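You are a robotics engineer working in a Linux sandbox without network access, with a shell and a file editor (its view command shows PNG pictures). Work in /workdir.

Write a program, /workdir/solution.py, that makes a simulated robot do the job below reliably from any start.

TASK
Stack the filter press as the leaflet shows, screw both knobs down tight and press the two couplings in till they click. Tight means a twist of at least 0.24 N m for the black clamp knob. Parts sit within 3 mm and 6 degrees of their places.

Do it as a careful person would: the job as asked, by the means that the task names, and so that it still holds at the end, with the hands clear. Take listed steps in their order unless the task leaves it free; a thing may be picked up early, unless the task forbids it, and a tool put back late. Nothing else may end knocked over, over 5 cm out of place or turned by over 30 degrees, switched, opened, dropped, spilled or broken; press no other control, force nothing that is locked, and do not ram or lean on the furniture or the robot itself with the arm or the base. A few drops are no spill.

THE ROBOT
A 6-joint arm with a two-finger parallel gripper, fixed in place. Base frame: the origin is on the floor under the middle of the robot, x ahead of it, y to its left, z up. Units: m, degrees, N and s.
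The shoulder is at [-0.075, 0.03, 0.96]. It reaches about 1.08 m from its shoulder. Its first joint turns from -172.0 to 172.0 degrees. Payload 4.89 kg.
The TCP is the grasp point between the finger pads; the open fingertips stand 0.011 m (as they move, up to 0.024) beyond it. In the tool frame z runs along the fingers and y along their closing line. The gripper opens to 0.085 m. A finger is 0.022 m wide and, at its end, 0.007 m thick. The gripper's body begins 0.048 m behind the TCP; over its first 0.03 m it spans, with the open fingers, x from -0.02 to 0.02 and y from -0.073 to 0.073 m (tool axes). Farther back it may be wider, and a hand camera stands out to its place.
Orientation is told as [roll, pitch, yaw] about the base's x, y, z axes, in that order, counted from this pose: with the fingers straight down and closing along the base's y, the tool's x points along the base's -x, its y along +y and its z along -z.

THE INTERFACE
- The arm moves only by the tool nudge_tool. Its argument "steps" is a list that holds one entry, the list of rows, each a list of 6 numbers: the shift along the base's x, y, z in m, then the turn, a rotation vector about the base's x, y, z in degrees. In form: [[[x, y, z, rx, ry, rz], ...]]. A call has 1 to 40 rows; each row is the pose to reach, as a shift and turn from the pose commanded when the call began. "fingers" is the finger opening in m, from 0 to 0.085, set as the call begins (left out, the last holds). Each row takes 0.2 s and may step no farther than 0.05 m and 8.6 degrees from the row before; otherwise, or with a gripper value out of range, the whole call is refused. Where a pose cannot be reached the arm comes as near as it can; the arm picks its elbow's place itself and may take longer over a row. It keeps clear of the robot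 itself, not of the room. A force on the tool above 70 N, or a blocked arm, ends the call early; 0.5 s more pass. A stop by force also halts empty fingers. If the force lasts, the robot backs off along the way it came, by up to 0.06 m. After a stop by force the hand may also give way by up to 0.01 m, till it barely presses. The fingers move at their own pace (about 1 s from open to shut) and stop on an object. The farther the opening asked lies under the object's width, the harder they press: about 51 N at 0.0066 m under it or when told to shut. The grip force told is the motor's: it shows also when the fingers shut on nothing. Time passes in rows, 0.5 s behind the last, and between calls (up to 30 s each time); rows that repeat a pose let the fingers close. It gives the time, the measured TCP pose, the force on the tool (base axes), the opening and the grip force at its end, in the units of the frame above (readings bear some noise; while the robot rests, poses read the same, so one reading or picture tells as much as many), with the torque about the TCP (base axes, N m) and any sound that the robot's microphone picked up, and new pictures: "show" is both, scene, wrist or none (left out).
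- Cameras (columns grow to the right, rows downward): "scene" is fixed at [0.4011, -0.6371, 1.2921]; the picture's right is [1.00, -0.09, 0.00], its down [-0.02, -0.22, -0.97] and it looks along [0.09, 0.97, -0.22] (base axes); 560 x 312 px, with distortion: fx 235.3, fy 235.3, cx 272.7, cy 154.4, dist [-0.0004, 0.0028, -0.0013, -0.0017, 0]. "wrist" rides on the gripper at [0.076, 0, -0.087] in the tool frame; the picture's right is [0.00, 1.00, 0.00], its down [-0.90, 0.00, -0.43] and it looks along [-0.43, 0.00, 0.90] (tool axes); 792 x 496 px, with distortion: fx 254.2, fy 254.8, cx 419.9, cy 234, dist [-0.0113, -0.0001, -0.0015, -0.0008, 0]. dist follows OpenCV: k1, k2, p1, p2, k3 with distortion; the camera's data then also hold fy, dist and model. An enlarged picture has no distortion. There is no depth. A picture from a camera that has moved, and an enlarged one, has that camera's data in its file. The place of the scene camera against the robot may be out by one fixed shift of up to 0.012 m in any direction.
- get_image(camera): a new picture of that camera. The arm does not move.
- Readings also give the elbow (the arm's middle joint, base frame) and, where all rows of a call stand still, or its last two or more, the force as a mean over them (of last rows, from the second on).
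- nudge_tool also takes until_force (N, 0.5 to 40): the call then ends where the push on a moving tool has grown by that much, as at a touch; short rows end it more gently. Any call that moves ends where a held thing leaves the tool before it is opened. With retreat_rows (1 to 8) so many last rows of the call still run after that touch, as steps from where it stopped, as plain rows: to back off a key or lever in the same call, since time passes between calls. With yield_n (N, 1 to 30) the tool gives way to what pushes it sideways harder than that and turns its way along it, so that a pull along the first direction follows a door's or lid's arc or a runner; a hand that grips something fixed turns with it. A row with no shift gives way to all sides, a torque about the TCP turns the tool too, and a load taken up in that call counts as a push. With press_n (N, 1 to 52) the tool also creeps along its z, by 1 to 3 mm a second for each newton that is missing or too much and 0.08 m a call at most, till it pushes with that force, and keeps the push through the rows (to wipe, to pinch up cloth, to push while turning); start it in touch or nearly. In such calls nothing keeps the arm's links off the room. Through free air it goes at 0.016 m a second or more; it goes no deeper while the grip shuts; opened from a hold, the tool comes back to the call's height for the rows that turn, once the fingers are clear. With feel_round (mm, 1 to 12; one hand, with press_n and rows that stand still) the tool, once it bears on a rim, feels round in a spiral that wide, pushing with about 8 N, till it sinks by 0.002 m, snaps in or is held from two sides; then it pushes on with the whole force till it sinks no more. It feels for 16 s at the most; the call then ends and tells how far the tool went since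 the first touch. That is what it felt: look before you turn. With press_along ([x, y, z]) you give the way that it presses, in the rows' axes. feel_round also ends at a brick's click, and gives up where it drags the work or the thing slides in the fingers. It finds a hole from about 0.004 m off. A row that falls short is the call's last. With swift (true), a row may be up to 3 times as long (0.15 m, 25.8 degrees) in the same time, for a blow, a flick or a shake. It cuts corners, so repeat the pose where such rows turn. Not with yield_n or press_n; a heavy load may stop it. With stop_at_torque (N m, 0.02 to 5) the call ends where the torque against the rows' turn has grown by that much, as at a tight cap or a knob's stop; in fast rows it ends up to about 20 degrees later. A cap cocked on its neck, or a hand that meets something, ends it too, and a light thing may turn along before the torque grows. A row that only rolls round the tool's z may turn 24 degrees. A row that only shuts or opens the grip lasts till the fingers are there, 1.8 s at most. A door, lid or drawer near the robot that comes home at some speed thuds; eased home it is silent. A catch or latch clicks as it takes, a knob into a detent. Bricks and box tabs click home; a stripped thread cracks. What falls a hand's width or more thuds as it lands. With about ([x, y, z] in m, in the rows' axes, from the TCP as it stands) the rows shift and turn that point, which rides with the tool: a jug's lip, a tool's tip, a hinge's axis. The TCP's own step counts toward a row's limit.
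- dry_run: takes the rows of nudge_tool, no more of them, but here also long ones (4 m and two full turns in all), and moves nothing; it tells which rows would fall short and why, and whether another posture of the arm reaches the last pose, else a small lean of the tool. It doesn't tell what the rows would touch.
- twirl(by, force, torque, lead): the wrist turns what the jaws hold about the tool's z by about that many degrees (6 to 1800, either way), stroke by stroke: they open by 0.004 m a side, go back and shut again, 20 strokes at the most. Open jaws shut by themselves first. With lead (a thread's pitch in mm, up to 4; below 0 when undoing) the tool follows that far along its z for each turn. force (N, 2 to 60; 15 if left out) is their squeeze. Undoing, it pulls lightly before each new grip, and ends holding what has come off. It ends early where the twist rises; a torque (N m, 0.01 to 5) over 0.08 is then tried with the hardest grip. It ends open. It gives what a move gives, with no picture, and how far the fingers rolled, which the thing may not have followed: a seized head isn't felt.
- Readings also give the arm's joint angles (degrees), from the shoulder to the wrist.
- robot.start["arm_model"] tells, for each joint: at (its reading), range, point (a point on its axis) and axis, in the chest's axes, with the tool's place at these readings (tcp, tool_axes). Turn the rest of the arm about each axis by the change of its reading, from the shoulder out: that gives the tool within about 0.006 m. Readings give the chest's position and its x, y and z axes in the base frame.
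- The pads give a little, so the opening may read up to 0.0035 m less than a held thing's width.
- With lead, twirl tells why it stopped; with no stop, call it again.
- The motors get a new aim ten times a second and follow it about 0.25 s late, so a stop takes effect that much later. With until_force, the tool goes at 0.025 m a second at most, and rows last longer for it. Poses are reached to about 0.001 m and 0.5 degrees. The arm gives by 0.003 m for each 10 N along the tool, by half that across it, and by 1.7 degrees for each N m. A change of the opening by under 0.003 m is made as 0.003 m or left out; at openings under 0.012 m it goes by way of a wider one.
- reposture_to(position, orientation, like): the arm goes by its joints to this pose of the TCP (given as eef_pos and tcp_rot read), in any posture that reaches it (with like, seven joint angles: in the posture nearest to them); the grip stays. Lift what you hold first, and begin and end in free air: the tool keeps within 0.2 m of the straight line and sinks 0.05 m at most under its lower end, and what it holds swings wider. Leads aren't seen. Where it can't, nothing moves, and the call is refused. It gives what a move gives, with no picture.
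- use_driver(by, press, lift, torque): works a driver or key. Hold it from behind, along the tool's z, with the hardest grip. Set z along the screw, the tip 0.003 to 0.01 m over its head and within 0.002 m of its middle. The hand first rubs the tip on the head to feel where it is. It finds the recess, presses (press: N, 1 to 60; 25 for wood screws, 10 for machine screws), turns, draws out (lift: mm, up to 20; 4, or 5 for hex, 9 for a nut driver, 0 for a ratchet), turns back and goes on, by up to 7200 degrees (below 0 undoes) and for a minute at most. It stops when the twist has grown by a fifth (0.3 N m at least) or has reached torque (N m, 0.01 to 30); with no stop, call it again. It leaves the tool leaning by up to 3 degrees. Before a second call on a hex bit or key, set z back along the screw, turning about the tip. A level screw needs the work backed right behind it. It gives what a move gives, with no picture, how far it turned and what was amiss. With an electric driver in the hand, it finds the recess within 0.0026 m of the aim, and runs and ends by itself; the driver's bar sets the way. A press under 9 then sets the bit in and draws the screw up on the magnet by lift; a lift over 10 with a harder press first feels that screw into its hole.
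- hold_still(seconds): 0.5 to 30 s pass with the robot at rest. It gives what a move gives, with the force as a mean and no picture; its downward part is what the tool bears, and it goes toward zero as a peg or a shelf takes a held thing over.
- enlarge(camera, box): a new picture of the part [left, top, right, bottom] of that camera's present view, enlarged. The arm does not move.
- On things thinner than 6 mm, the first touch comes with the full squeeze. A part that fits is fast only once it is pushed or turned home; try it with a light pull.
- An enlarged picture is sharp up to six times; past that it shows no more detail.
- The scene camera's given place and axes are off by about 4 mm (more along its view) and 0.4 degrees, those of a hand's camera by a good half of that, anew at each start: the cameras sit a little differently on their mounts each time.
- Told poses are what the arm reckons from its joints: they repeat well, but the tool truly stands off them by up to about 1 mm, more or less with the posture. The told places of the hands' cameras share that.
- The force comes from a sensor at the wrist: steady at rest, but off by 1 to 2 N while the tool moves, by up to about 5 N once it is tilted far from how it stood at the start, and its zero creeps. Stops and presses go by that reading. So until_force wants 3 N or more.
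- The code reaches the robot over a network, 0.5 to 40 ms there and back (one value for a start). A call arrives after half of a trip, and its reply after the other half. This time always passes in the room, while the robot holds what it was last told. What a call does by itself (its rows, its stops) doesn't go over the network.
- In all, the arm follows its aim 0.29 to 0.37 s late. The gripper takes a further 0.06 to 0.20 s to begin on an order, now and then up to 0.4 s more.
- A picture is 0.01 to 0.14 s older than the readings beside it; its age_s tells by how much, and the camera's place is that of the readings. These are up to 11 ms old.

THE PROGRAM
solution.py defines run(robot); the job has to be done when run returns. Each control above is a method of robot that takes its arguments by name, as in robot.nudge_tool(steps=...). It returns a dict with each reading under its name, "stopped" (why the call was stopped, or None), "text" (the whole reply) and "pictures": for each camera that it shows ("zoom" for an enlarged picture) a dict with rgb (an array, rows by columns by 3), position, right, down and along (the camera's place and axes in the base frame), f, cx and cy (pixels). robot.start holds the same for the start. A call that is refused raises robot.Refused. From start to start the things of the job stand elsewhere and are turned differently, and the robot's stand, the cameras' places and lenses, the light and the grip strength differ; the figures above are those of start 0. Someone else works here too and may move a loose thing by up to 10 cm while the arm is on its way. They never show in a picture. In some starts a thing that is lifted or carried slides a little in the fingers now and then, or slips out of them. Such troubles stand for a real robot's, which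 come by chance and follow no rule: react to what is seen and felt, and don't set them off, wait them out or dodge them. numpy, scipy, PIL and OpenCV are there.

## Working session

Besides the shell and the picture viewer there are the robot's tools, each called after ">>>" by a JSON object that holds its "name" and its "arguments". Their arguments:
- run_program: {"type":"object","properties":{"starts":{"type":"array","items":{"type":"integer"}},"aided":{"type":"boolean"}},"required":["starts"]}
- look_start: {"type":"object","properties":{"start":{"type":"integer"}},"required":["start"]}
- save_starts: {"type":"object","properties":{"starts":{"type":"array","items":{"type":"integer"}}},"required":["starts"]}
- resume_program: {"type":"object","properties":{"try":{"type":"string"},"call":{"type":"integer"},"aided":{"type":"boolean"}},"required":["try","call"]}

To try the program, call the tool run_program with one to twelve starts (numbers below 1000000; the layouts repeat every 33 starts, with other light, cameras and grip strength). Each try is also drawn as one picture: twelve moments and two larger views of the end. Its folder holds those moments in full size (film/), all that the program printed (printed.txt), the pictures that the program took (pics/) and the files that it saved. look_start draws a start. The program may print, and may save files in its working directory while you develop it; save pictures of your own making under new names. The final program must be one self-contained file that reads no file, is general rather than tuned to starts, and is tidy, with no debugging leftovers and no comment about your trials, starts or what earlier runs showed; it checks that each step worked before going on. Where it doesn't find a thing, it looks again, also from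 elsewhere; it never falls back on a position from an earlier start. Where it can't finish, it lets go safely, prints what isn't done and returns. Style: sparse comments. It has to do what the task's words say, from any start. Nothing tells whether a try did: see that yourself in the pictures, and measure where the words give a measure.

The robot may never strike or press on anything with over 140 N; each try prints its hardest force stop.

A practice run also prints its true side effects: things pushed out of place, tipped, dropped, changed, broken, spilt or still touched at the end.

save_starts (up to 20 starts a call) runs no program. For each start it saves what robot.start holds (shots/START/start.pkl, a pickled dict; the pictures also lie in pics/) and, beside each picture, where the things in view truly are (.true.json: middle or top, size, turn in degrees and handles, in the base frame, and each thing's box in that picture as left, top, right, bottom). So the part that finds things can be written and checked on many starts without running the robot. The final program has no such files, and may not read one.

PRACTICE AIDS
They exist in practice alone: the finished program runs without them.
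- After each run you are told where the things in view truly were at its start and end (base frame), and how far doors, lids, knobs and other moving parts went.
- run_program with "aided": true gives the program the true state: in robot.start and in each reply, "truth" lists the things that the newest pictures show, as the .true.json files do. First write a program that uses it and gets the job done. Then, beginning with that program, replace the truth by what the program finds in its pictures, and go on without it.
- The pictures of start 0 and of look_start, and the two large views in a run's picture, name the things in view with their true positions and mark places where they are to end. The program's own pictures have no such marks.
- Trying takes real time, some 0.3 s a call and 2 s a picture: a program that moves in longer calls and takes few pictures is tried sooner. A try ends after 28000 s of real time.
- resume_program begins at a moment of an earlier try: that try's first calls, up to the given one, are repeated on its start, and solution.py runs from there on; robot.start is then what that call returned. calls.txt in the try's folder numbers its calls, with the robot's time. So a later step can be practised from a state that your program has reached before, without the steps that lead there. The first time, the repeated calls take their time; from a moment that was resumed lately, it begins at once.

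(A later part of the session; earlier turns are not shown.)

```bash
cd /workdir && cat src/d_arm* src/e_plan*
```

```text
# ---------------------------------------------------------------- the arm

WIDE_OPEN = 0.085


def box_skin(low, high, step):
    axes = [np.linspace(a, b, int(np.ceil(abs(b - a) / step)) + 1) for a, b in zip(low, high)]
    points = np.stack(np.meshgrid(*axes, indexing='ij'), -1).reshape(-1, 3)
    return points[((points == low) | (points == high)).any(1)]


@lru_cache(maxsize=None)
def hand_cloud(opening):
    """Points on the hand in tool axes; opening in whole mm."""
    side, tip = opening / 2, fingertip(opening * MM) / MM
    half = np.r_[box_skin((-11, side, tip - 7), (11, side + 7.5, tip), 4),
                 box_skin((-11, side, tip - 40), (11, side + 14, tip - 7), 5),
                 box_skin((-20, side, -60), (20, side + 33, tip - 40), 7),
                 box_skin((-21, 0, -102), (21, 64 + opening / 7, -50), 7)]
    barrel = [spots(circle(41, corners=36), z) / MM for z in range(-210, -99, 10)]
    camera = box_skin((38, -18, -125), (103, 18, -78), 7)
    counterweight = box_skin((-57, -22, -122), (-28, 22, -81), 7)
    return np.vstack([half, half * [1, -1, 1], camera, counterweight, *barrel]) * MM


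BOWL = np.vstack([spots(circle(50 * np.sin(a), corners=n), -50 * np.cos(a))
                  for a, n in ((0, 1), (0.45, 6), (0.9, 12), (1.45, 16))])


class Arm:
    LOW = np.array([-165, -11, 9, -60, 15, -172]) * DEG
    HIGH = np.array([165, 108, 154, 265, 165, 172]) * DEG

    def __init__(self, robot):
        model = robot.start['arm_model']
        point, axis = np.array(model['point']), np.array(model['axis'])
        self.robot, self.reply = robot, robot.start
        self.hub = np.array(robot.start['chest position']) + point[0]
        self.upper = norm(np.cross(point[3] - point[1], axis[1]))
        self.fore = norm(np.cross(point[4] - point[3], axis[1]))
        self.side = (point[5] - point[0]) @ axis[1]
        self.wrist = abs((point[6] - point[5]) @ axis[5])
        self.hand = (model['tcp'] - point[5]) @ axis[6]
        self.aim = self.pose
        picture = robot.start['pictures']['wrist']
        axes = Rotation.from_matrix(np.c_[picture['right'], picture['down'], picture['along']])
        self.mount = inv(self.pose) @ frame(picture['position'], axes.as_rotvec())

    @property
    def pose(self):
        turn = Rotation.from_euler('xyz', self.reply['tcp_rot'], degrees=True).as_rotvec()
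        return frame(self.reply['eef_pos'], turn) @ np.diag([-1.0, 1, -1, 1])

    @property
    def opening(self):
        return self.reply['opening']

    @property
    def force(self):
        return np.array(self.reply['ft_force'])

    @property
    def clicked(self):
        return any(line.startswith('heard') and ('snap' in line or 'click' in line)
                   for line in self.reply['text'].splitlines())

    def joints(self, pose):
        x, y, z, position = pose[:3].T
        w = position - self.hand * z - self.hub
        swing = bearing(w) - np.arcsin(min(1, self.side / norm(w[:2])))
        out, across = heading(swing), heading(swing + np.pi / 2)
        link = np.cross(z, across)
        link /= norm(link) + 1e-12
        v = w - self.wrist * link
        bend = ((v @ out) ** 2 + v[2] ** 2 - self.upper ** 2 - self.fore ** 2)
        elbow = np.arccos(np.clip(bend / (2 * self.upper * self.fore), -1, 1))
        shoulder = np.arctan2(v @ out, v[2]) - np.arctan2(self.fore * np.sin(elbow),
                                                          self.upper + self.fore * np.cos(elbow))
        return np.array([swing, shoulder, elbow, shoulder + elbow + np.arctan2(link[2], link @ out),
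                         np.arccos(z @ across), np.arctan2(link @ y, -link @ x)])

    def reaches(self, pose):
        joints = self.joints(pose)
        return (joints > self.LOW).all() and (joints < self.HIGH).all()

    def links(self, joints):
        """The tool's pose and points along the forearm and wrist."""
        out, across = heading(joints[0]), heading(joints[0] + np.pi / 2)
        pitches = np.cumsum([joints[1], joints[2], np.pi / 2 - joints[3]])
        upper, fore, link = (np.sin(a) * out + np.cos(a) * UP for a in pitches)
        z = np.cos(joints[4]) * across + np.sin(joints[4]) * np.cross(across, link)
        x = frame(turn=joints[5] * z)[:3, :3] @ -link
        first = self.hub + self.upper * upper + self.fore * fore
        second = first + self.side * across
        third = second + self.wrist * link
        pose = np.eye(4)
        pose[:3] = np.c_[x, np.cross(z, x), z, third + self.hand * z]
        spans = [(first - 0.25 * fore, first, 14), (first - 0.02 * across, second, 9),
                 (second - 0.02 * link, third, 7), (third - 0.02 * z, third + 0.04 * z, 4)]
        return pose, np.vstack([np.linspace(*span) for span in spans])

    def body(self, pose, opening):
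        bones = self.links(self.joints(pose))[1]
        return np.r_[apply(pose, hand_cloud(round(opening / MM))),
                     (bones[:, None] + BOWL).reshape(-1, 3)]

    def sweep(self, start, goal, step=0.04):
        """The poses passed when every joint turns evenly."""
        a, b = self.joints(start), self.joints(goal)
        count = int(norm(goal[:3, 3] - start[:3, 3]) / step + np.abs(b - a).max() / (12 * DEG)) + 1
        while True:
            poses = [self.links(q)[0] for q in np.linspace(a, b, count + 1)]
            worst = max(max(norm(q[:3, 3] - p[:3, 3]) / step, norm(turn_between(p, q)) / (7.5 * DEG))
                        for p, q in zip(poses, poses[1:]))
            if worst <= 1:
                return poses[1:]
            count = int(count * worst) + 1

    def send(self, poses, **options):
        """Moves through the poses; tells whether a touch that was asked for ended the move."""
        poses = list(poses) + poses[-1:]
        while poses:
            turns = [turn_between(self.aim, pose) / DEG for pose in poses[:40]]
            count = next((i for i, turn in enumerate(turns) if norm(turn) > 160), len(turns))
            rows = [[*(pose[:3, 3] - self.aim[:3, 3]).tolist(), *turn.tolist()]
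                    for pose, turn in zip(poses[:count], turns)]
            self.reply = self.robot.nudge_tool(steps=[rows], **options)
            self.aim, poses = poses[count - 1], poses[count:]
            stopped = self.reply['stopped']
            short = 'out of reach' in self.reply['text']
            if stopped or short or 'press_n' in options:
                self.aim = self.pose
            felt = stopped and 'feel_round' in options and 'left the tool' not in stopped
            if felt or stopped and 'as much as was asked' in stopped:
                return True
            if stopped or short:
                raise Trouble(stopped or 'a pose was out of reach')
        return False

    def follow(self, stations):
        poses = []
        for start, goal in zip([self.aim] + stations, stations):
            if not np.allclose(start, goal):
                poses += self.sweep(start, goal) + [goal]
        self.send(poses or [self.aim])

    def line(self, goal, step=0.03, **options):
        shift, turn = goal[:3, 3] - self.aim[:3, 3], turn_between(self.aim, goal)
        count = int(max(norm(shift) / step, norm(turn) / (7.5 * DEG))) + 1
        parts = np.arange(1, count + 1) / count
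        return self.send([nudged(self.aim, t * shift, t * turn) for t in parts], **options)

    def rise(self, height, step=0.03, **options):
        return self.line(nudged(self.aim, height * UP), step, **options)

    def steer(self, goal, step=0.03, **options):
        """Goes to goal, making up for how far the tool stands off its aim."""
        pose = self.pose
        aim = nudged(self.aim, goal[:3, 3] - pose[:3, 3], turn_between(pose, goal))
        return self.line(aim, step, **options)

    def fingers(self, opening):
        self.send([self.aim] * 3, fingers=float(opening))

    def look(self):
        picture = self.robot.get_image(camera='wrist')['pictures']['wrist']
        return View(picture, self.pose, self.opening, self.mount)

    def zoom(self, view, points):
        """An enlarged picture of these points, or the view itself if that gains little."""
        pixels = np.clip(view.project(points), 0, view.size)
        scale = max(1 / 5.5, 1.15 * (np.ptp(pixels, axis=0) / view.size).max())
        if scale > 0.8:
            return view
        middle, size = (pixels.min(0) + pixels.max(0)) / 2, scale * view.size
        corner = np.clip(middle - size / 2, 0, view.size - size)
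        box = np.round(np.r_[corner, corner + size]).astype(int).tolist()
        picture = self.robot.enlarge(camera='wrist', box=box)['pictures']['zoom']
        zoom = View(picture, self.pose, self.opening, self.mount)
        zoom.load, zoom.tone = view.load, view.tone
        return zoom


# ---------------------------------------------------------------- room to move

class Ground:
    """A height map of all that stands on the bench and is not a known thing."""
    CELL = 2 * MM

    def __init__(self, centre, floor):
        self.low, self.floor = centre[:2] - 0.7, floor
        self.heights = np.zeros((699, 699), np.float32)
        self.racks = np.zeros(self.heights.shape, bool)
        self.fixtures = None   # the first map, which shows what a fallen part may hide later

    def fence(self, views, hub):
        """Takes all that lies beyond the robot and the bench top in view for a wall."""
        grid = level_grid(self.low, self.low + 1.4, self.floor, 5 * self.CELL)
        bench = np.any([view.sees(grid) & view.is_colour('bench', grid) for view in views], 0)
        bench = ndimage.binary_opening(bench, iterations=2)
        self.heights[:] = 1
        self.fill(self.heights, np.r_[grid[bench][:, :2], circle(0.3, *hub[:2])], 0.03)
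        return self

    def carve(self, views, things, hub):
        """A point is free if the bench top shows behind it in some view."""
        coarse = level_grid(self.low + 2 * MM, self.low + 1.398, self.floor, 3 * self.CELL)
        heights = np.full(coarse.shape[:2], 0.45, np.float32)
        for height in np.arange(0, 0.16, 0.012):
            for view in views:
                open_ = heights > height
                points = coarse[open_] + height * UP
                free = view.sees(points) & view.is_colour('bench', points)
                heights[open_] = np.where(free, height, heights[open_])
        heights = np.minimum(heights, np.maximum(0.02, 2 * norm((coarse - hub)[..., :2], axis=-1) - 0.9))
        self.heights = np.kron(cv2.medianBlur(np.float32(heights), 3), np.ones((3, 3), np.float32))
        for thing in things:
            cloud = thing.cloud
            margin = 14 * MM + min(cloud[:, 2].max() - self.floor, 20 * MM)
            near = np.zeros(self.heights.shape, np.uint8)
            self.fill(near, cloud, 1)
            near = cv2.dilate(near, self.disc(margin)) > 0
            if thing.kind in PADS and cloud[:, 2].min() - self.floor > 6 * MM:
                self.racks |= near & (self.heights > 0)
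            self.heights[near] = 0
        self.heights[self.racks] = 0.1 * MM
        if self.fixtures is None:
            self.fixtures = np.where(self.racks, np.float32(RACK_TOP * MM), self.heights)

    def cells(self, points):
        cells = np.round((points[..., :2] - self.low) / self.CELL).astype(int)
        return tuple(np.clip(cells, 0, len(self.heights) - 1).T)

    def disc(self, radius):
        return cv2.getStructuringElement(cv2.MORPH_ELLIPSE, (2 * round(radius / self.CELL) + 1,) * 2)

    def fill(self, image, points, value):
        corners = hull(16 * (points[:, 1::-1] - self.low[::-1]) / self.CELL)
        cv2.fillConvexPoly(image, np.int32(np.round(corners)), value, shift=4)


class Room:
    """The ground with known things on it, widened by several margins."""
    MARGINS = (14 * MM, 8 * MM, 4 * MM, 2 * MM, 0.9 * MM)

    def __init__(self, ground, things, wary=False):
        self.ground, self.heights = ground, np.maximum(ground.heights, ground.fixtures if wary else 0)
        for thing in things:
            axis = thing.pose[:3, 2]
            for corners, bottom, top in thing.kind.solid.prisms:
                points = apply(thing.pose, np.r_[spots(corners / MM, bottom / MM),
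                                                 spots(corners / MM, top / MM)])
                inside = np.zeros(self.heights.shape, np.uint8)
                ground.fill(inside, points, 1)
                cells = np.nonzero(inside)
                height = np.full(len(cells[0]), points[:, 2].max())
                if axis[2] > 0.2:
                    offsets = np.c_[cells] * ground.CELL + ground.low - points[-1, :2]
                    height = np.minimum(height, points[-1, 2] - offsets @ axis[:2] / axis[2])
                self.heights[cells] = np.maximum(self.heights[cells], height - ground.floor)
        self.layers = [ground.floor - 3 * MM
                       + cv2.dilate(self.heights + (self.heights > 0) * np.float32(3 * MM + margin / 2),
                                    ground.disc(margin)) for margin in self.MARGINS]

    def clearance(self, points):
        cells = self.ground.cells(points)
        return next((margin for margin, layer in zip(self.MARGINS, self.layers)
                     if (points[:, 2] > layer[cells]).all()), 0.0)

    def open_places(self, radius):
        free = cv2.distanceTransform(np.uint8(self.heights == 0), cv2.DIST_L2, 5)
        cells = np.argwhere(free[::12, ::12] * self.ground.CELL > radius) * 12
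        return np.c_[cells * self.ground.CELL + self.ground.low, np.full(len(cells), self.ground.floor)]


def lifted(arm, pose, level):
    """The way from a pose up to a level: straight up as far as that goes, then drawing in."""
    way = [pose]
    while way[0][2, 3] < level - 1 * MM:
        higher = nudged(way[0], min(0.02, level - way[0][2, 3]) * UP)
        if not arm.reaches(higher):
            break
        way[0] = higher
    outward = heading(bearing(pose[:3, 3] - arm.hub))
    outward *= np.sign(0.7 - norm((pose[:3, 3] - arm.hub)[:2]))
    for shift in np.arange(0.02, 0.2, 0.02) if way[0][2, 3] < level - 1 * MM else ():
        drawn_in = nudged(pose, (level - pose[2, 3]) * UP + shift * outward)
        if arm.reaches(drawn_in):
            return way + [drawn_in]
    return way


def plan_route(arm, room, start, goal, opening, load):
    """The lowest clear way across, from straight above start to straight above goal."""
    def clearance(pose):
        return room.clearance(np.r_[arm.body(pose, opening), apply(pose, load)])

    def clear(stations, margin):
        return all(clearance(pose) >= margin for a, b in zip(stations, stations[1:])
                   for pose in arm.sweep(a, b, 0.008))

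    lowest = max(start[2, 3], goal[2, 3])
    levels = np.r_[lowest, np.arange(lowest + 0.03, room.ground.floor + 0.42, 0.03)]
    for margin, level in product(Room.MARGINS, levels):
        up, down = lifted(arm, start, level), lifted(arm, goal, level)[::-1]
        if (clear([up[-1], down[0]], margin) and clear(up, min(margin, clearance(start)))
                and clear(down, min(margin, clearance(goal)))):
            return up + down + [goal]
    raise Trouble('there is no clear way for the arm')


# ---------------------------------------------------------------- grasps

LEANS = np.arange(-37.5, 53, 3.75) * DEG


@dataclass
class Grasp:
    pose: np.ndarray
    up: np.ndarray   # the side from which the hand comes
    width: float
    opening: float
    height: float    # of the fingertips over the part's underside
    direct: bool     # the part can go into the press as it is then held
    cost: float


def plate_holds(thing, lift):
    """Ways to take a plate: point, azimuth, width, fingertip height, range of direct leans, cost."""
    kind, middle = thing.kind, thing.middle
    shallow = 0.0 if kind in PADS else 1.5 * MM
    deep = np.clip(1.5 * MM - lift, -9 * MM, shallow)
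    direct = (0, 15 * DEG if kind in PADS else 0)
    for height in np.linspace(deep, shallow, 1 + int((shallow - deep) / (4 * MM))):
        cost = 700 * (height - deep)
        for axis in bearing(thing.pose[:3, 0]) + np.array([0, np.pi]):
            yield middle, axis, kind.width, height, direct, cost
            for side in (-1, 1):
                across = axis + side * 31.2 * DEG
                for shift in (0, -5 * MM, 5 * MM):
                    point = middle + shift * heading(across)
                    yield point, across, 68.6 * MM, height, None, cost + 2.5 + 100 * abs(shift)
                if kind is YELLOW:
                    end = middle + 38 * MM * heading(axis)
                    yield end, axis + side * 90 * DEG, 36 * MM, height, None, cost + 5


def round_holds(thing):
    """The same for a sleeve, knob or coupling."""
    kind, middle, proper = thing.kind, thing.middle, thing.askew < 10 * DEG
    slant, axis = np.arccos(min(1, abs(thing.pose[2, 2]))), bearing(thing.pose[:3, 2])
    if slant > 10 * DEG:
        if proper:
            yield apply(thing.pose, 0.54 * kind.height * UP), axis + np.pi, kind.width, 1.5 * MM, (45 * DEG,) * 2, 0
        heights = (1.5 * MM, 8 * MM) if kind is KNOB else (1.5 * MM,)
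        for azimuth, shift, height in product((axis, axis + np.pi), (0, -6 * MM, 6 * MM), heights):
            yield middle + shift * heading(axis), azimuth, kind.width, height, None, 300 * (abs(shift) + height)
    if slant > 70 * DEG:
        for azimuth, shift in product((axis - 90 * DEG, axis + 90 * DEG), (0, -6 * MM, 6 * MM)):
            yield middle + shift * heading(azimuth), azimuth, kind.height, 1.5 * MM, None, 4 + 300 * abs(shift)
    if slant >= 20 * DEG:
        for azimuth, shift in product(axis + np.arange(7.5, 360, 15) * DEG, (0, -6 * MM)):
            along, across = heading(azimuth), heading(azimuth + 90 * DEG)
            offsets = thing.cloud - middle - shift * along
            reach = offsets[np.abs(offsets @ along) < 11 * MM] @ across
            point = middle + shift * along + (reach.max() + reach.min()) / 2 * across
            yield point, azimuth, np.ptp(reach), 3 * MM, None, 14 - 300 * shift
    else:
        height = 0.36 * kind.height if thing.pose[2, 2] > 0 else 1.5 * MM
        for i in range(24):
            on_a_point = kind is KNOB and i % 2 == 0
            azimuth, cost = bearing(thing.pose[:3, 0]) + i * 15 * DEG, 4 * on_a_point + slant / (5 * DEG)
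            yield middle, azimuth, kind.width, height, (0, 0) if proper else None, cost


def resting_lean(held, tilt):
    """The hand's lean that brings a held part nearest to a tilt, and by how much it falls short."""
    leans = np.arange(LEANS[0], LEANS[-1] + 3 * DEG, 0.5 * DEG)
    upward = held.pose[0, 2] * np.sin(leans) - held.pose[2, 2] * np.cos(leans)
    errors = np.abs(np.arccos(np.clip(upward, -1, 1)) - tilt)
    best = np.argmin(errors + 0.02 * np.abs(leans))
    return leans[best], errors[best]


def plan_grasp(arm, room, thing, direct_only=False, failed=()):
    """The best grasp that the arm reaches without touching anything else, or None."""
    kind, options = thing.kind, []
    level = thing.tilted_to(0) if kind.form == 'plate' else thing
    tilt, underside = thing.pose @ inv(level.pose), level.cloud[:, 2].min()
    holds = plate_holds(level, underside - room.ground.floor) if kind.form == 'plate' else round_holds(level)
    for (point, azimuth, width, height, leans, cost), lean in product(holds, LEANS):
        direct = leans is not None and leans[0] - DEG < lean < leans[1] + DEG
        if direct_only and not direct:
            continue
        tip = fingertip(width)
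        back = tip - 11 * MM * min(1, abs(np.tan(lean)))
        position = point - back * np.sin(lean) * heading(azimuth)
        position[2] = underside + height + tip * np.cos(lean) + 11 * MM * abs(np.sin(lean))
        pose = tilt @ tool_pose(position, azimuth, lean)
        if arm.reaches(pose) and arm.reaches(nudged(pose, 0.05 * UP)):
            left_askew = resting_lean(thing.carried(inv(pose)), kind.tilt)[1]
            cost += 8 * (left_askew > max(9 * DEG, thing.askew - 83 * DEG))
            _, _, elbow, _, _, roll = arm.joints(pose)
            cost += abs(lean) / (15 * DEG) + abs(roll) / 8 + max(0, 25 * DEG - elbow) * 5
            cost += 12 * (not direct) + 3 * (lean < -31 * DEG)
            cost += 8 * sum(norm(other[:3, 3] - pose[:3, 3]) < 8 * MM
                            and norm(turn_between(other, pose)) < 12 * DEG for other in failed)
            for gap, squeeze in ((16 * MM, 0), (8 * MM, 2)):
                opening = min(width + gap, WIDE_OPEN)
                options.append(Grasp(pose, tilt[:3, 2], width, opening, height, direct, cost + squeeze))
    best = None
    for grasp in sorted(options, key=lambda grasp: grasp.cost):
        if best and best.cost <= grasp.cost:
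            break
        clearance = room.clearance(arm.body(grasp.pose, grasp.opening))
        if clearance:
            grasp.cost += 0.03 / clearance - 2
            if best is None or grasp.cost < best.cost:
                best = grasp
    return best


def plan_rest(arm, room, held, near):
    """The hand's pose over a free place from which the held part can be taken well, and that place."""
    kind = held.kind
    proper = resting_lean(held, kind.tilt)[1] < 30 * DEG
    tilt = kind.tilt if proper else 90 * DEG
    hand = tool_pose((0, 0, 0), 0, resting_lean(held, tilt)[0])
    part = held.carried(hand).tilted_to(tilt)
    foot = frame(-np.r_[part.middle[:2], part.cloud[:, 2].min()])
    hand, part = foot @ hand, part.carried(foot)
    drop = max(0, 1 * MM - apply(hand, hand_cloud(round(arm.opening / MM)))[:, 2].min())
    options = []
    for place in room.open_places(norm(part.cloud[:, :2], axis=1).max() + 0.035):
        radius = norm((place - arm.hub)[:2])
        if 0.48 < radius < 0.86:
            options.append((norm(place - near[:3, 3]) + 2 * max(0, radius - 0.78), *place))
    for _, *place in sorted(options)[:120]:
        moves = [frame(place, yaw * UP) for yaw in np.arange(0, 360, 20) * DEG]
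        for move in sorted(moves, key=lambda move: norm(turn_between(near, move @ hand))):
            tool = nudged(move @ hand, drop * UP)
            if (arm.reaches(tool) and arm.reaches(nudged(tool, 0.05 * UP))
                    and abs(arm.joints(tool)[5]) < 165 * DEG
                    and room.clearance(arm.body(tool, arm.opening)) >= 14 * MM):
                again = plan_grasp(arm, room, part.carried(move), direct_only=proper)
                if again and again.cost < (4 if proper else 17):
                    return tool, part.carried(move)
    raise Trouble(f'there is no free place for the {kind.name}')
```

```bash
cd /workdir && cat src/f_job*
```

```text
# ---------------------------------------------------------------- the job

HOVER = 0.05
PLAY = 2.8 * MM
TIGHTENING = 0.42    # N m, with a reserve over the 0.24 asked for
PITCH = 1.25         # mm
# Turn and lean in degrees, shift to the side and distance in m.
CALIBRATION_VIEWS = [(0, 0, 0, 0.2), (0, 0, 0.26, 0.29), (0, 0, -0.26, 0.29), (90, 0, 0.2, 0.29), (90, 0, 0, 0.2),
                     (45, 0, 0, 0.09), (135, 0, 0, 0.09), (135, 0, 0, 0.2), (90, -25, 0, 0.17), (0, -30, 0, 0.15),
                     (0, 20, 0, 0.15), (-90, -25, 0, 0.17), (-135, 0, 0, 0.2), (-135, 0, 0, 0.09), (-45, 0, 0, 0.09)]


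class Job:
    def __init__(self, robot):
        self.robot, self.arm = robot, Arm(robot)
        self.floor = 0.74    # a first guess at the bench's height; calibrate() measures it
        self.press = self.ground = None
        self.bounds = None   # the room between the walls, for looking round
        self.leaflets, self.loose, self.views = [], [], []
        self.failed = []     # the hand's poses in grasps that went wrong
        self.suspect = None  # the part of the latest such grasp
        self.held = None     # the part in the fingers, in tool axes
        self.placed = None   # the part that is on the press but not yet home
        self.head_shift = np.zeros(3)   # how the head plate has used its play on the rods
        self.step = self.surveys = self.calibrations = 0

    # ------------------------------------------------------------ what is where

    def seat(self, step):
        shift = self.head_shift * (RECIPE[step] is RED)
        return Thing(RECIPE[step], nudged(self.press.pose @ seat_in_press(step), shift))

    def assembly(self, steps=None):
        return [self.press] + [self.seat(i) for i in range(self.step if steps is None else steps)]

    def known(self):
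        return self.assembly() + self.leaflets + self.loose

    def room(self, without=None, wary=False):
        things = [thing for thing in self.known() + [self.placed] if thing and thing is not without]
        return Room(self.ground, things, wary)

    def outlook(self, azimuth, radius, height, lean):
        position = self.arm.hub * [1, 1, 0] + radius * heading(azimuth) + (self.floor + height) * UP
        return tool_pose(position, azimuth + np.pi, lean)

    def look(self):
        view = self.arm.look()
        view.load = [self.held.carried(view.tool)] if self.held else []
        return view

    def can_look_from(self, pose):
        return self.arm.reaches(pose) and self.bounds.clearance(self.arm.body(pose, WIDE_OPEN)) >= 14 * MM

    def look_from(self, pose):
        if self.bounds:
            self.travel(pose, self.bounds)
        else:
            self.arm.follow([pose])
        if not self.held and self.arm.opening < 0.08:
            self.arm.fingers(WIDE_OPEN)
        return self.look()

    def spot_press(self, views, centre, half):
        def fitted(pose):
            pose = nudged(pose, (self.floor - pose[2, 3]) * UP)
            stack = [Thing(RECIPE[i], pose @ seat_in_press(i)) for i in range(self.step)]
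            return fit(Thing(PRESS, pose), views, FLAT, 10 * MM, stack)

        found = [fitted(self.press.pose)] if self.press else []
        if not found or found[0].quality < 0.6:
            found += [fitted(base.pose) for base in recognise(BASE, 3, views, centre, half, self.floor, lifts=(0,))]
        found = [press for press in found if press.quality > PRESS.match]
        self.press = max(found, key=QUALITY, default=self.press)
        return bool(found)

    def find_press(self):
        for azimuth, lean in np.array([(10, -8), (-10, 0), (25, 0), (-35, -8), (40, -8)]) * DEG:
            view = self.look_from(self.outlook(azimuth, 0.5, 0.53, lean))
            if self.spot_press([view], self.arm.hub + 0.75 * heading(azimuth), 0.65):
                return view
        raise Trouble('the press is not in sight')

    def views_round(self, plate):
        towards = bearing(self.arm.hub - plate.middle)
        poses = [tool_pose(plate.middle, towards + turn * DEG, lean * DEG) @ frame((-0.025, side, -distance))
                 for turn, lean, side, distance in CALIBRATION_VIEWS]
        return [pose for pose in poses if self.can_look_from(pose)]

    def calibrate(self):
        """Looks at one plate from all round to learn how the camera sits and how high the bench is."""
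        arm, self.bounds = self.arm, None
        views = [self.find_press()]
        views.append(self.look_from(self.outlook(bearing(self.press.middle - arm.hub), 0.52, 0.5, 0)))
        self.spot_press(views[1:], self.press.middle, 0.25)
        self.bounds = Room(Ground(self.press.middle, self.floor).fence(views, arm.hub), self.assembly())
        plates = [plate for kind in (BLUE, YELLOW)
                  for plate in recognise(kind, 3, views[1:], self.press.middle, 0.5, self.floor, lifts=(0,))]
        if not plates:
            raise Trouble('no plate is in sight')
        spot = apply(self.press.pose, (-0.15, 0, 0))
        plates.sort(key=lambda plate: 20 * norm(plate.middle - spot) - len(self.views_round(plate)))
        plate, views, mount = plates[self.calibrations % len(plates)], [], arm.mount.copy()
        self.calibrations += 1
        for pose in self.views_round(plate):
            views.append(arm.zoom(self.look_from(pose), plate.cloud))
            views[-1].remount(mount)
            plate = fit(plate, views, LEVEL, 10 * MM, mount=mount if len(views) > 1 else None)
        if plate.quality < 0.85 or len(views) < 9:
            raise Trouble('the views of the plate do not agree')
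        arm.mount, self.floor = mount, plate.pose[2, 3]
        self.ground = Ground(self.press.middle, self.floor)

    def survey(self):
        """Finds all that is left on the bench; each survey looks from somewhat other places."""
        azimuth = bearing(self.press.middle - self.arm.hub) + (0, 9, -9)[self.surveys % 3] * DEG
        height = (0.36, 0.32)[self.surveys % 2]
        self.surveys += 1
        poses = [self.outlook(azimuth + turn * DEG, radius, height, lean * DEG)
                 for turn, radius, lean in ((-24, 0.52, 8), (0, 0.52, 8), (27, 0.52, 8),
                                            (25, 0.76, -8), (0, 0.76, -8), (-22, 0.76, -8))]
        views = [self.look_from(pose) for pose in poses if self.can_look_from(pose)]
        if not self.spot_press(views, self.press.middle, 0.25):
            self.find_press()
            raise Trouble('the press is not where it was')
        assembly, behind = self.assembly(), apply(self.press.pose, (0.2, 0, 0))
        self.leaflets = recognise(LEAFLET, 1, views, behind, 0.3, self.floor, assembly, lifts=(0,))
        standing, left = assembly + self.leaflets, RECIPE[self.step + bool(self.held):]
        self.loose = [thing.settled(self.floor) for kind in dict.fromkeys(left) for thing in
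                      recognise(kind, left.count(kind), views, self.press.middle, 0.55, self.floor, standing)
                      if thing.quality > kind.match + 0.05]
        self.views = views
        self.ground.carve(views, self.known(), self.arm.hub)

    def missing(self):
        left = RECIPE[self.step:]
        return [kind for kind in dict.fromkeys(left)
                if left.count(kind) > sum(thing.kind is kind for thing in self.loose)]

    def inspect(self, guess, known):
        """Looks at a rough match again, enlarged and from up to three places; the part, or None."""
        views = [view for view in self.views if view.sees(guess.cloud, known).mean() > 0.5]
        views.sort(key=lambda view: norm(view.eye - guess.middle))
        around = np.r_[guess.cloud - 8 * MM, guess.cloud + 8 * MM]
        zooms = [self.arm.zoom(self.look_from(view.tool), around) for view in views[:3]]
        seen = tumble(guess, zooms, self.floor, known, 0.08) if zooms else None
        if not seen:
            return None
        square = fit(seen.settled(self.floor, 2 * MM), zooms, FLAT, 2 * MM, known)
        return square if square.quality > seen.quality - 0.08 else seen

    def check_doubtful(self):
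        """Inspects parts that match poorly or have just been missed; returns those that lie otherwise."""
        strays, suspect, self.suspect = [], self.suspect, None
        for thing in list(self.loose):
            missed = suspect and suspect.kind is thing.kind and norm(suspect.middle - thing.middle) < 0.03
            if missed or thing.quality < thing.kind.match + (0.17 if thing.kind is SLEEVE else 0.1):
                self.loose.remove(thing)
                seen = self.inspect(thing, self.known())
                if seen:
                    self.loose.append(seen)
                    if not seen.same_as(thing, 4 * MM):
                        strays.append(seen)
        return strays

    def find_missing(self):
        """Searches the survey's pictures for parts that have fallen awkwardly."""
        strays = []
        for kind in self.missing():
            known = self.known()
            guesses = rummage(kind, self.views, self.press.middle, self.floor, known)
            found = list(islice(filter(None, (self.inspect(guess, known) for guess in guesses)), 1))
            strays += found
            self.loose += found
        return strays

    def measure(self, thing, view, slack, blockers, reach=3 * MM):
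        """Fits a thing in an enlarged picture; None if it is not about where it was thought to be."""
        zoom = self.arm.zoom(view, thing.cloud)
        thing = fit(thing, [zoom], slack, reach, blockers)
        if thing.quality > thing.kind.match and coloured_right(thing, [view], blockers, shaded=True):
            return thing
        return None

    def measure_press(self, view):
        press = self.measure(self.press, view, FLAT, self.assembly()[1:], 5 * MM)
        if not press:
            raise Trouble('the press is not where it was')
        self.press = press

    def measure_held(self, strict=True):
        kind, view = self.held.kind, self.look()
        zoom = self.arm.zoom(view, view.load[0].cloud).in_tool_axes()
        slack = HELD * [kind is not SLEEVE, 1, 1, 1, 0.1 if kind.form == 'coupling' else 1, 1]
        held = max((fit(self.held, [zoom], slack, reach) for reach in (2 * MM, 7 * MM)), key=QUALITY)
        if held.quality > 0.5:
            self.held = held
        elif strict:
            raise Trouble(f'the {kind.name} is not in the fingers as it should be')
        return view

    # ------------------------------------------------------------ taking and putting down

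    def travel(self, goal, room=None):
        load = self.held.cloud if self.held else np.zeros((0, 3))
        self.arm.follow(plan_route(self.arm, room or self.room(), self.arm.aim, goal, self.arm.opening, load))

    def carry(self, goal):
        """Carries the held part low over the bench to a free place near goal, then up and over."""
        arm, room = self.arm, self.room()
        places = room.open_places(0.07)
        ways = 2 * norm(places - goal[:3, 3], axis=1) + norm(places - arm.aim[:3, 3], axis=1)
        for place in places[np.argsort(ways)[:30]]:
            low = nudged(goal, place + 0.04 * UP - self.held.carried(goal).pose[:3, 3])
            if arm.reaches(low) and room.clearance(arm.body(low, arm.opening)) >= 14 * MM:
                self.travel(low)
                break
        self.travel(goal)

    def lower(self, goal, force=6):
        """Goes down to goal, feeling its way; tells by how much a touch stopped it short."""
        touched = self.arm.steer(goal, 5 * MM, until_force=force)
        return self.arm.pose[2, 3] - goal[2, 3] if touched else 0.0

    def bear_down(self, unloaded, force, done):
        """Builds up a downward push in small steps, giving way sideways, unless done() ends it."""
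        for _ in range(40):
            push = self.arm.force - unloaded
            if done() or push[2] > force - 2 and norm(push[:2]) < 1.5:
                return
            step = np.r_[0.15 * push[:2], np.clip(0.3 * (push[2] - force), -1.5, 1.5)]
            self.arm.line(nudged(self.arm.aim, step * MM))

    def grasp_for(self, thing):
        """Near an askew or missed part, the grasp keeps clear of all that has ever stood there if it can."""
        def plan(wary):
            return plan_grasp(self.arm, self.room(thing, wary), thing, failed=self.failed)

        missed = any(norm(pose[:3, 3] - thing.middle) < 0.04 for pose in self.failed)
        return (missed or thing.askew > DEG) and plan(wary=True) or plan(wary=False)

    def choose(self, kind):
        options = [(self.grasp_for(thing), thing) for thing in self.loose if thing.kind is kind]
        if not any(grasp for grasp, _ in options):
            raise Trouble(f'no {kind.name} is in sight and within reach')
        return min((option for option in options if option[0]), key=lambda option: option[0].cost)[1]

    def grip(self, kind, grasp, pose):
        arm = self.arm
        # A thin pad that lies on something is only caught with the fingertips on that surface.
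        skim = 9 * MM * (kind in PADS and grasp.height > -2 * MM)
        opening = grasp.width + 8 * MM if skim else grasp.opening
        arm.steer(nudged(pose, 0.035 * grasp.up), fingers=opening)
        arm.steer(nudged(pose, 0.03 * grasp.up))
        short = self.lower(nudged(pose, -skim * grasp.up))
        if short > skim + (7 * MM if kind in PADS and not skim else 3 * MM):
            raise Trouble(f'something is in the way of the {kind.name}')
        if skim:
            arm.steer(nudged(arm.pose, (fingertip(grasp.width) - fingertip(opening)) * grasp.up))
        elif short:
            arm.rise(1 * MM)
        arm.fingers(grasp.width - (3 * MM if kind in PADS else 5 * MM))
        if abs(arm.opening - grasp.width) > 4.5 * MM or arm.reply['grasp_force'] < 5:
            raise Trouble(f'the fingers missed the {kind.name}')

    def pick_up(self, thing):
        """Takes a loose part; tells whether it can go into the press as it is now held."""
        arm, kind, grasp = self.arm, thing.kind, self.grasp_for(thing)
        if not grasp:
            raise Trouble(f'the {kind.name} is out of reach')
        arm.fingers(min(grasp.width + 30 * MM, WIDE_OPEN))
        self.failed.append(grasp.pose)
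        self.suspect = thing
        self.travel(nudged(grasp.pose, HOVER * UP))
        slack = FLAT if kind.form != 'plate' else FREE if thing.askew > DEG else LEVEL
        seen = self.measure(thing, self.look(), slack, self.assembly(), 5 * MM)
        if not seen:
            raise Trouble(f'the {kind.name} is not where it was')
        self.grip(kind, grasp, seen.pose @ inv(thing.pose) @ grasp.pose)
        self.loose.remove(thing)
        self.held = seen.carried(inv(arm.pose)).gripped()
        by_the_rods = norm((seen.middle - self.press.middle)[:2]) < 0.1 and seen.middle[2] > self.floor + 0.03
        over_the_rods = self.floor + (ROD_TOP + 10) * MM - seen.cloud[:, 2].min()
        arm.rise(max(HOVER, over_the_rods * by_the_rods), 10 * MM)
        self.measure_held()
        self.failed.pop()
        self.suspect = None
        return grasp.direct

    def release(self):
        self.arm.fingers(min(self.arm.opening + 14 * MM, WIDE_OPEN))
        self.held = None

    def put_down(self):
        """Sets the held part on a free place from which it can be taken well."""
        arm, kind = self.arm, self.held.kind
        pose, part = plan_rest(arm, self.room(), self.held, arm.aim)
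        planned = self.held
        self.travel(nudged(pose, 0.03 * UP))
        self.measure_held(strict=False)
        slid = self.held.carried(pose).middle - planned.carried(pose).middle
        short = self.lower(nudged(pose, -1 * MM * UP - slid), force=4)
        self.release()
        arm.rise(HOVER)
        self.loose.append(part)
        if short > 5 * MM:
            raise Trouble(f'the {kind.name} may not lie flat')

    def fenced_in(self, thing):
        """Tells whether the stack would make a part that is still easy to take hard to take."""
        if norm(thing.middle - self.press.middle) > 0.2:
            return False
        later = Room(self.ground, self.assembly(RECIPE.index(thing.kind)) + self.leaflets)
        now, then = self.grasp_for(thing), plan_grasp(self.arm, later, thing)
        return now and (not then or then.cost > now.cost + 5)

    # ------------------------------------------------------------ fitting

    def over_press(self, azimuth, shift=(0, 0, 0)):
        position = apply(self.press.pose, (ROD_TOP * MM + HOVER) * UP + shift)
        return tool_pose(position, azimuth) @ frame((-0.04, 0, 0))

    def aligned(self, seat, height):
        """The tool's pose that holds the part this high over its seat."""
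        def turned(yaw):
            return nudged(seat.pose, height * UP, yaw * UP) @ inv(self.held.pose)

        if seat.kind.form == 'plate':
            return min(turned(0), turned(np.pi), key=lambda pose: abs(self.arm.joints(pose)[5] - 0.3))
        return turned(bearing(-self.press.pose[:, 0]) - bearing(turned(0)[:, 0]))

    def find_seat(self):
        """The next part's seat, measured anew."""
        view = self.look()
        self.measure_press(view)
        if RECIPE[self.step].form == 'coupling':
            head = self.seat(RECIPE.index(HEAD))
            seen = self.measure(head, view, LEVEL, self.assembly()[len(STACK) + 1:])
            if seen:
                self.head_shift = np.clip(seen.middle - head.middle, -1 * MM, 1 * MM) * [1, 1, 0]
        return self.seat(self.step)

    def thread_on(self, seat, mouth):
        """Leads the held plate or sleeve down as far as the hand has room; tells whether it is on."""
        arm, end = self.arm, 2 * MM
        room, hand = Room(self.ground, self.assembly()), hand_cloud(round(arm.opening / MM))
        while seat.kind.form == 'plate' and room.clearance(apply(self.aligned(seat, end - MM), hand)) < 2 * MM:
            end += MM
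        short = self.lower(self.aligned(seat, end))
        for _ in range(3):
            if 5 * MM < short < mouth - end - 8 * MM:
                short = self.lower(nudged(arm.pose, -short * UP), force=9)
        return mouth - end - short > 8 * MM

    def depth(self, seat, mouth):
        return mouth + seat.pose[2, 3] - self.held.carried(self.arm.pose).pose[2, 3]

    def set_on_thread(self, seat, mouth):
        """Seats the held knob on its rod's tip, free of side load; tells whether it is there."""
        unloaded = self.arm.force
        self.lower(self.aligned(seat, mouth - 7 * MM))
        self.bear_down(unloaded, 4.5, lambda: self.depth(seat, mouth) > 8 * MM)
        return 1.5 * MM < self.depth(seat, mouth) < 8 * MM

    def plug_in(self, seat, mouth, feel):
        """Pushes the held coupling in till it stands firmly; tells whether it does."""
        arm = self.arm
        arm.fingers(seat.kind.width - 8 * MM)
        unloaded = arm.force
        self.lower(self.aligned(seat, mouth - 6 * MM), force=4)
        if self.depth(seat, mouth) < -3 * MM:
            return False
        if feel:
            arm.send([arm.aim] * 2, press_n=9, press_along=[0, 0, -1], feel_round=3)
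        self.bear_down(unloaded, 25, lambda: self.depth(seat, mouth) > 5.2 * MM)
        arm.line(arm.pose)
        self.measure_held(strict=False)
        return self.depth(seat, mouth) > 3.2 * MM and self.held.carried(arm.pose).tilt < 6 * DEG

    def insert(self):
        """Brings the held part onto its rods or into its socket."""
        arm, kind, seat = self.arm, self.held.kind, self.seat(self.step)
        plugs = kind.form == 'coupling'
        mouth = STEM * MM if plugs else self.floor + ROD_TOP * MM - seat.pose[2, 3]
        azimuth = bearing(self.aligned(seat, 0)[:, 0])
        lookout = self.over_press(azimuth, (-0.07 * (kind.form == 'plate' or kind is GREEN), 0, 0))
        enter = self.set_on_thread if kind is KNOB else self.thread_on
        for attempt in range(6):
            if attempt:
                self.travel(lookout)
                seat = self.find_seat()
            (self.travel if attempt else self.carry)(self.aligned(seat, mouth + 20 * MM))
            press = fit(self.press, [self.measure_held()], FLAT, 5 * MM, self.assembly()[1:])
            if attempt or plugs or press.quality > 0.5 and press.same_as(self.press, 1.5 * MM):
                for gap in (8 * MM, 4 * MM):
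                    arm.steer(self.aligned(seat, mouth + gap), 5 * MM)
                if self.plug_in(seat, mouth, feel=attempt > 1) if plugs else enter(seat, mouth):
                    self.placed = self.held.carried(arm.pose)
                    return
                arm.rise(15 * MM, 5 * MM)
        raise Trouble(f'the {kind.name} does not go into its place')

    def tighten(self):
        """Turns the knob between the fingers until it takes the tightening twist."""
        self.held = None
        for _ in range(5):
            self.arm.reply = self.robot.twirl(by=1080, force=15, torque=TIGHTENING, lead=PITCH)
            self.arm.aim = self.arm.pose
            if 'rose to the torque asked for' in self.arm.reply['text']:
                return
            if self.arm.opening < KNOB.width / 2:
                break
        raise Trouble('the knob does not get tight')

    def retighten(self, knob):
        grasp = plan_grasp(self.arm, Room(self.ground, self.assembly(len(STACK)) + self.leaflets), knob, True)
        if not grasp:
            raise Trouble('the knob is out of reach')
        self.travel(nudged(grasp.pose, 0.03 * UP))
        self.arm.steer(nudged(grasp.pose, 0.025 * UP), fingers=grasp.opening)
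        if self.lower(grasp.pose) > 3 * MM:
            raise Trouble('something is in the way of the knob')
        self.tighten()
        self.arm.rise(0.03)

    def click_in(self, seat):
        """Presses a coupling with the shut fingers; tells how far it then stands out, if it is there."""
        arm = self.arm
        top = apply(seat.pose, (seat.kind.height + fingertip(0)) * UP)
        home = tool_pose(top, bearing(-self.press.pose[:, 0 if seat.kind is GREEN else 1]))
        self.travel(nudged(home, HOVER * UP))
        arm.fingers(0)
        arm.steer(nudged(home, 16 * MM * UP))
        unloaded, height = arm.force, None
        if self.lower(nudged(home, -8 * MM * UP)):
            try:
                self.bear_down(unloaded, 62, lambda: arm.clicked or arm.pose[2, 3] < top[2] + 0.5 * MM)
            except Trouble:
                if not arm.clicked:
                    raise
            height = arm.pose[2, 3] - top[2]
        arm.line(nudged(home, HOVER * UP), 10 * MM)
        return height

    def sight(self, seat):
        """The part as it is seen over its seat, or None."""
        view, kind = self.look(), seat.kind
        zoom = self.arm.zoom(view, np.r_[seat.cloud, seat.cloud + 10 * MM * UP])
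        guesses = [Thing(kind, nudged(seat.pose, lift * MM * UP, turn * DEG * UP))
                   for lift, turn in (product((0, 4, 8), (0, 10, 20)) if kind is KNOB else [(0, 0)])]
        seen = max((fit(guess, [zoom], LEVEL, 3 * MM, self.assembly()) for guess in guesses), key=QUALITY)
        if (seen.quality > kind.match and norm((seen.middle - seat.middle)[:2]) < PLAY
                and coloured_right(seen, [view], self.assembly(), shaded=True)):
            return seen
        return None

    def finish(self, tight=False):
        """Sees the part on the press home; tells whether there is one."""
        kind = RECIPE[self.step]
        azimuth = bearing(self.arm.aim[:, 0] if kind.form == 'plate' else -self.press.pose[:, 0])
        for _ in range(3):
            self.travel(self.over_press(azimuth))
            self.arm.fingers(WIDE_OPEN)
            self.placed, seat = None, self.find_seat()
            if kind.form == 'coupling':
                self.placed = seat.carried(frame(STEM * MM * UP))
                height = self.click_in(seat)
            else:
                self.placed = self.sight(seat)
                height = self.placed and (self.placed.middle - seat.middle)[2]
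            play = 1.8 * MM if kind.form == 'coupling' else PLAY
            if height is None or height < play and (tight or kind is not KNOB):
                self.step, self.placed = self.step + (height is not None), None
                return height is not None
            if kind is KNOB:
                self.retighten(self.placed)
                tight = True
        raise Trouble(f'the {kind.name} does not come home')

    def fetch(self, kind):
        thing = self.choose(kind)
        for _ in range(4):
            if self.pick_up(thing):
                return
            self.put_down()
            thing = self.loose[-1]
        raise Trouble(f'the {kind.name} cannot be taken well')

    def fit_next(self):
        arm, kind = self.arm, RECIPE[self.step]
        self.fetch(kind)
        self.insert()
        if kind is KNOB:
            self.tighten()
        else:
            self.release()
        if kind.form == 'coupling':
            arm.line(arm.aim @ frame((0, 0, -0.04)), 10 * MM)
        else:
            arm.line(lifted(arm, arm.aim, self.floor + ROD_TOP * MM + HOVER)[0])
        if not self.finish(tight=True):
            raise Trouble(f'the {kind.name} is not in its place')
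        if kind is KNOB and RECIPE[self.step] is not KNOB:
            self.retighten(self.seat(self.step - 2))

    # ------------------------------------------------------------ the whole

    def back_off(self):
        """Opens fingers that hold nothing, and goes straight up."""
        arm = self.arm
        arm.send([arm.aim] * 4)
        if arm.reply['grasp_force'] < 5 or arm.opening < 3 * MM:
            self.held = None
        if not self.held:
            arm.fingers(min(arm.opening + 10 * MM, WIDE_OPEN))
        arm.line(lifted(arm, arm.aim, self.floor + ROD_TOP * MM + HOVER)[0], 15 * MM)

    def take_stock(self):
        self.back_off()
        if not self.ground:
            self.calibrate()
        self.survey()
        if self.held:
            self.put_down()
        strays = self.check_doubtful()
        if self.placed or RECIPE[self.step] in self.missing():
            self.finish()
        strays += self.find_missing()
        self.ground.carve(self.views, self.known(), self.arm.hub)
        for thing in strays + [thing for thing in self.loose if thing not in strays and self.fenced_in(thing)]:
            self.pick_up(thing)
            self.put_down()

    def work(self):
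        troubles = []
        while self.step < len(RECIPE) and troubles.count(self.step) < 10:
            try:
                self.take_stock()
                while self.step < len(RECIPE):
                    self.fit_next()
            except Exception as trouble:    # whatever went wrong, the next round looks afresh
                print('Trouble:', trouble)
                troubles.append(self.step)

    def withdraw(self):
        self.back_off()
        if self.held:
            self.put_down()
        self.arm.follow(lifted(self.arm, self.arm.aim, self.floor + 0.36))


def run(robot):
    job = Job(robot)
    job.work()
    try:
        job.withdraw()
    except (Trouble, robot.Refused) as trouble:
        print('Trouble:', trouble)
    left = [kind.name for kind in RECIPE[job.step:]]
    print('Not fitted: ' + ', '.join(left) if left else 'The filter press is assembled.')
```

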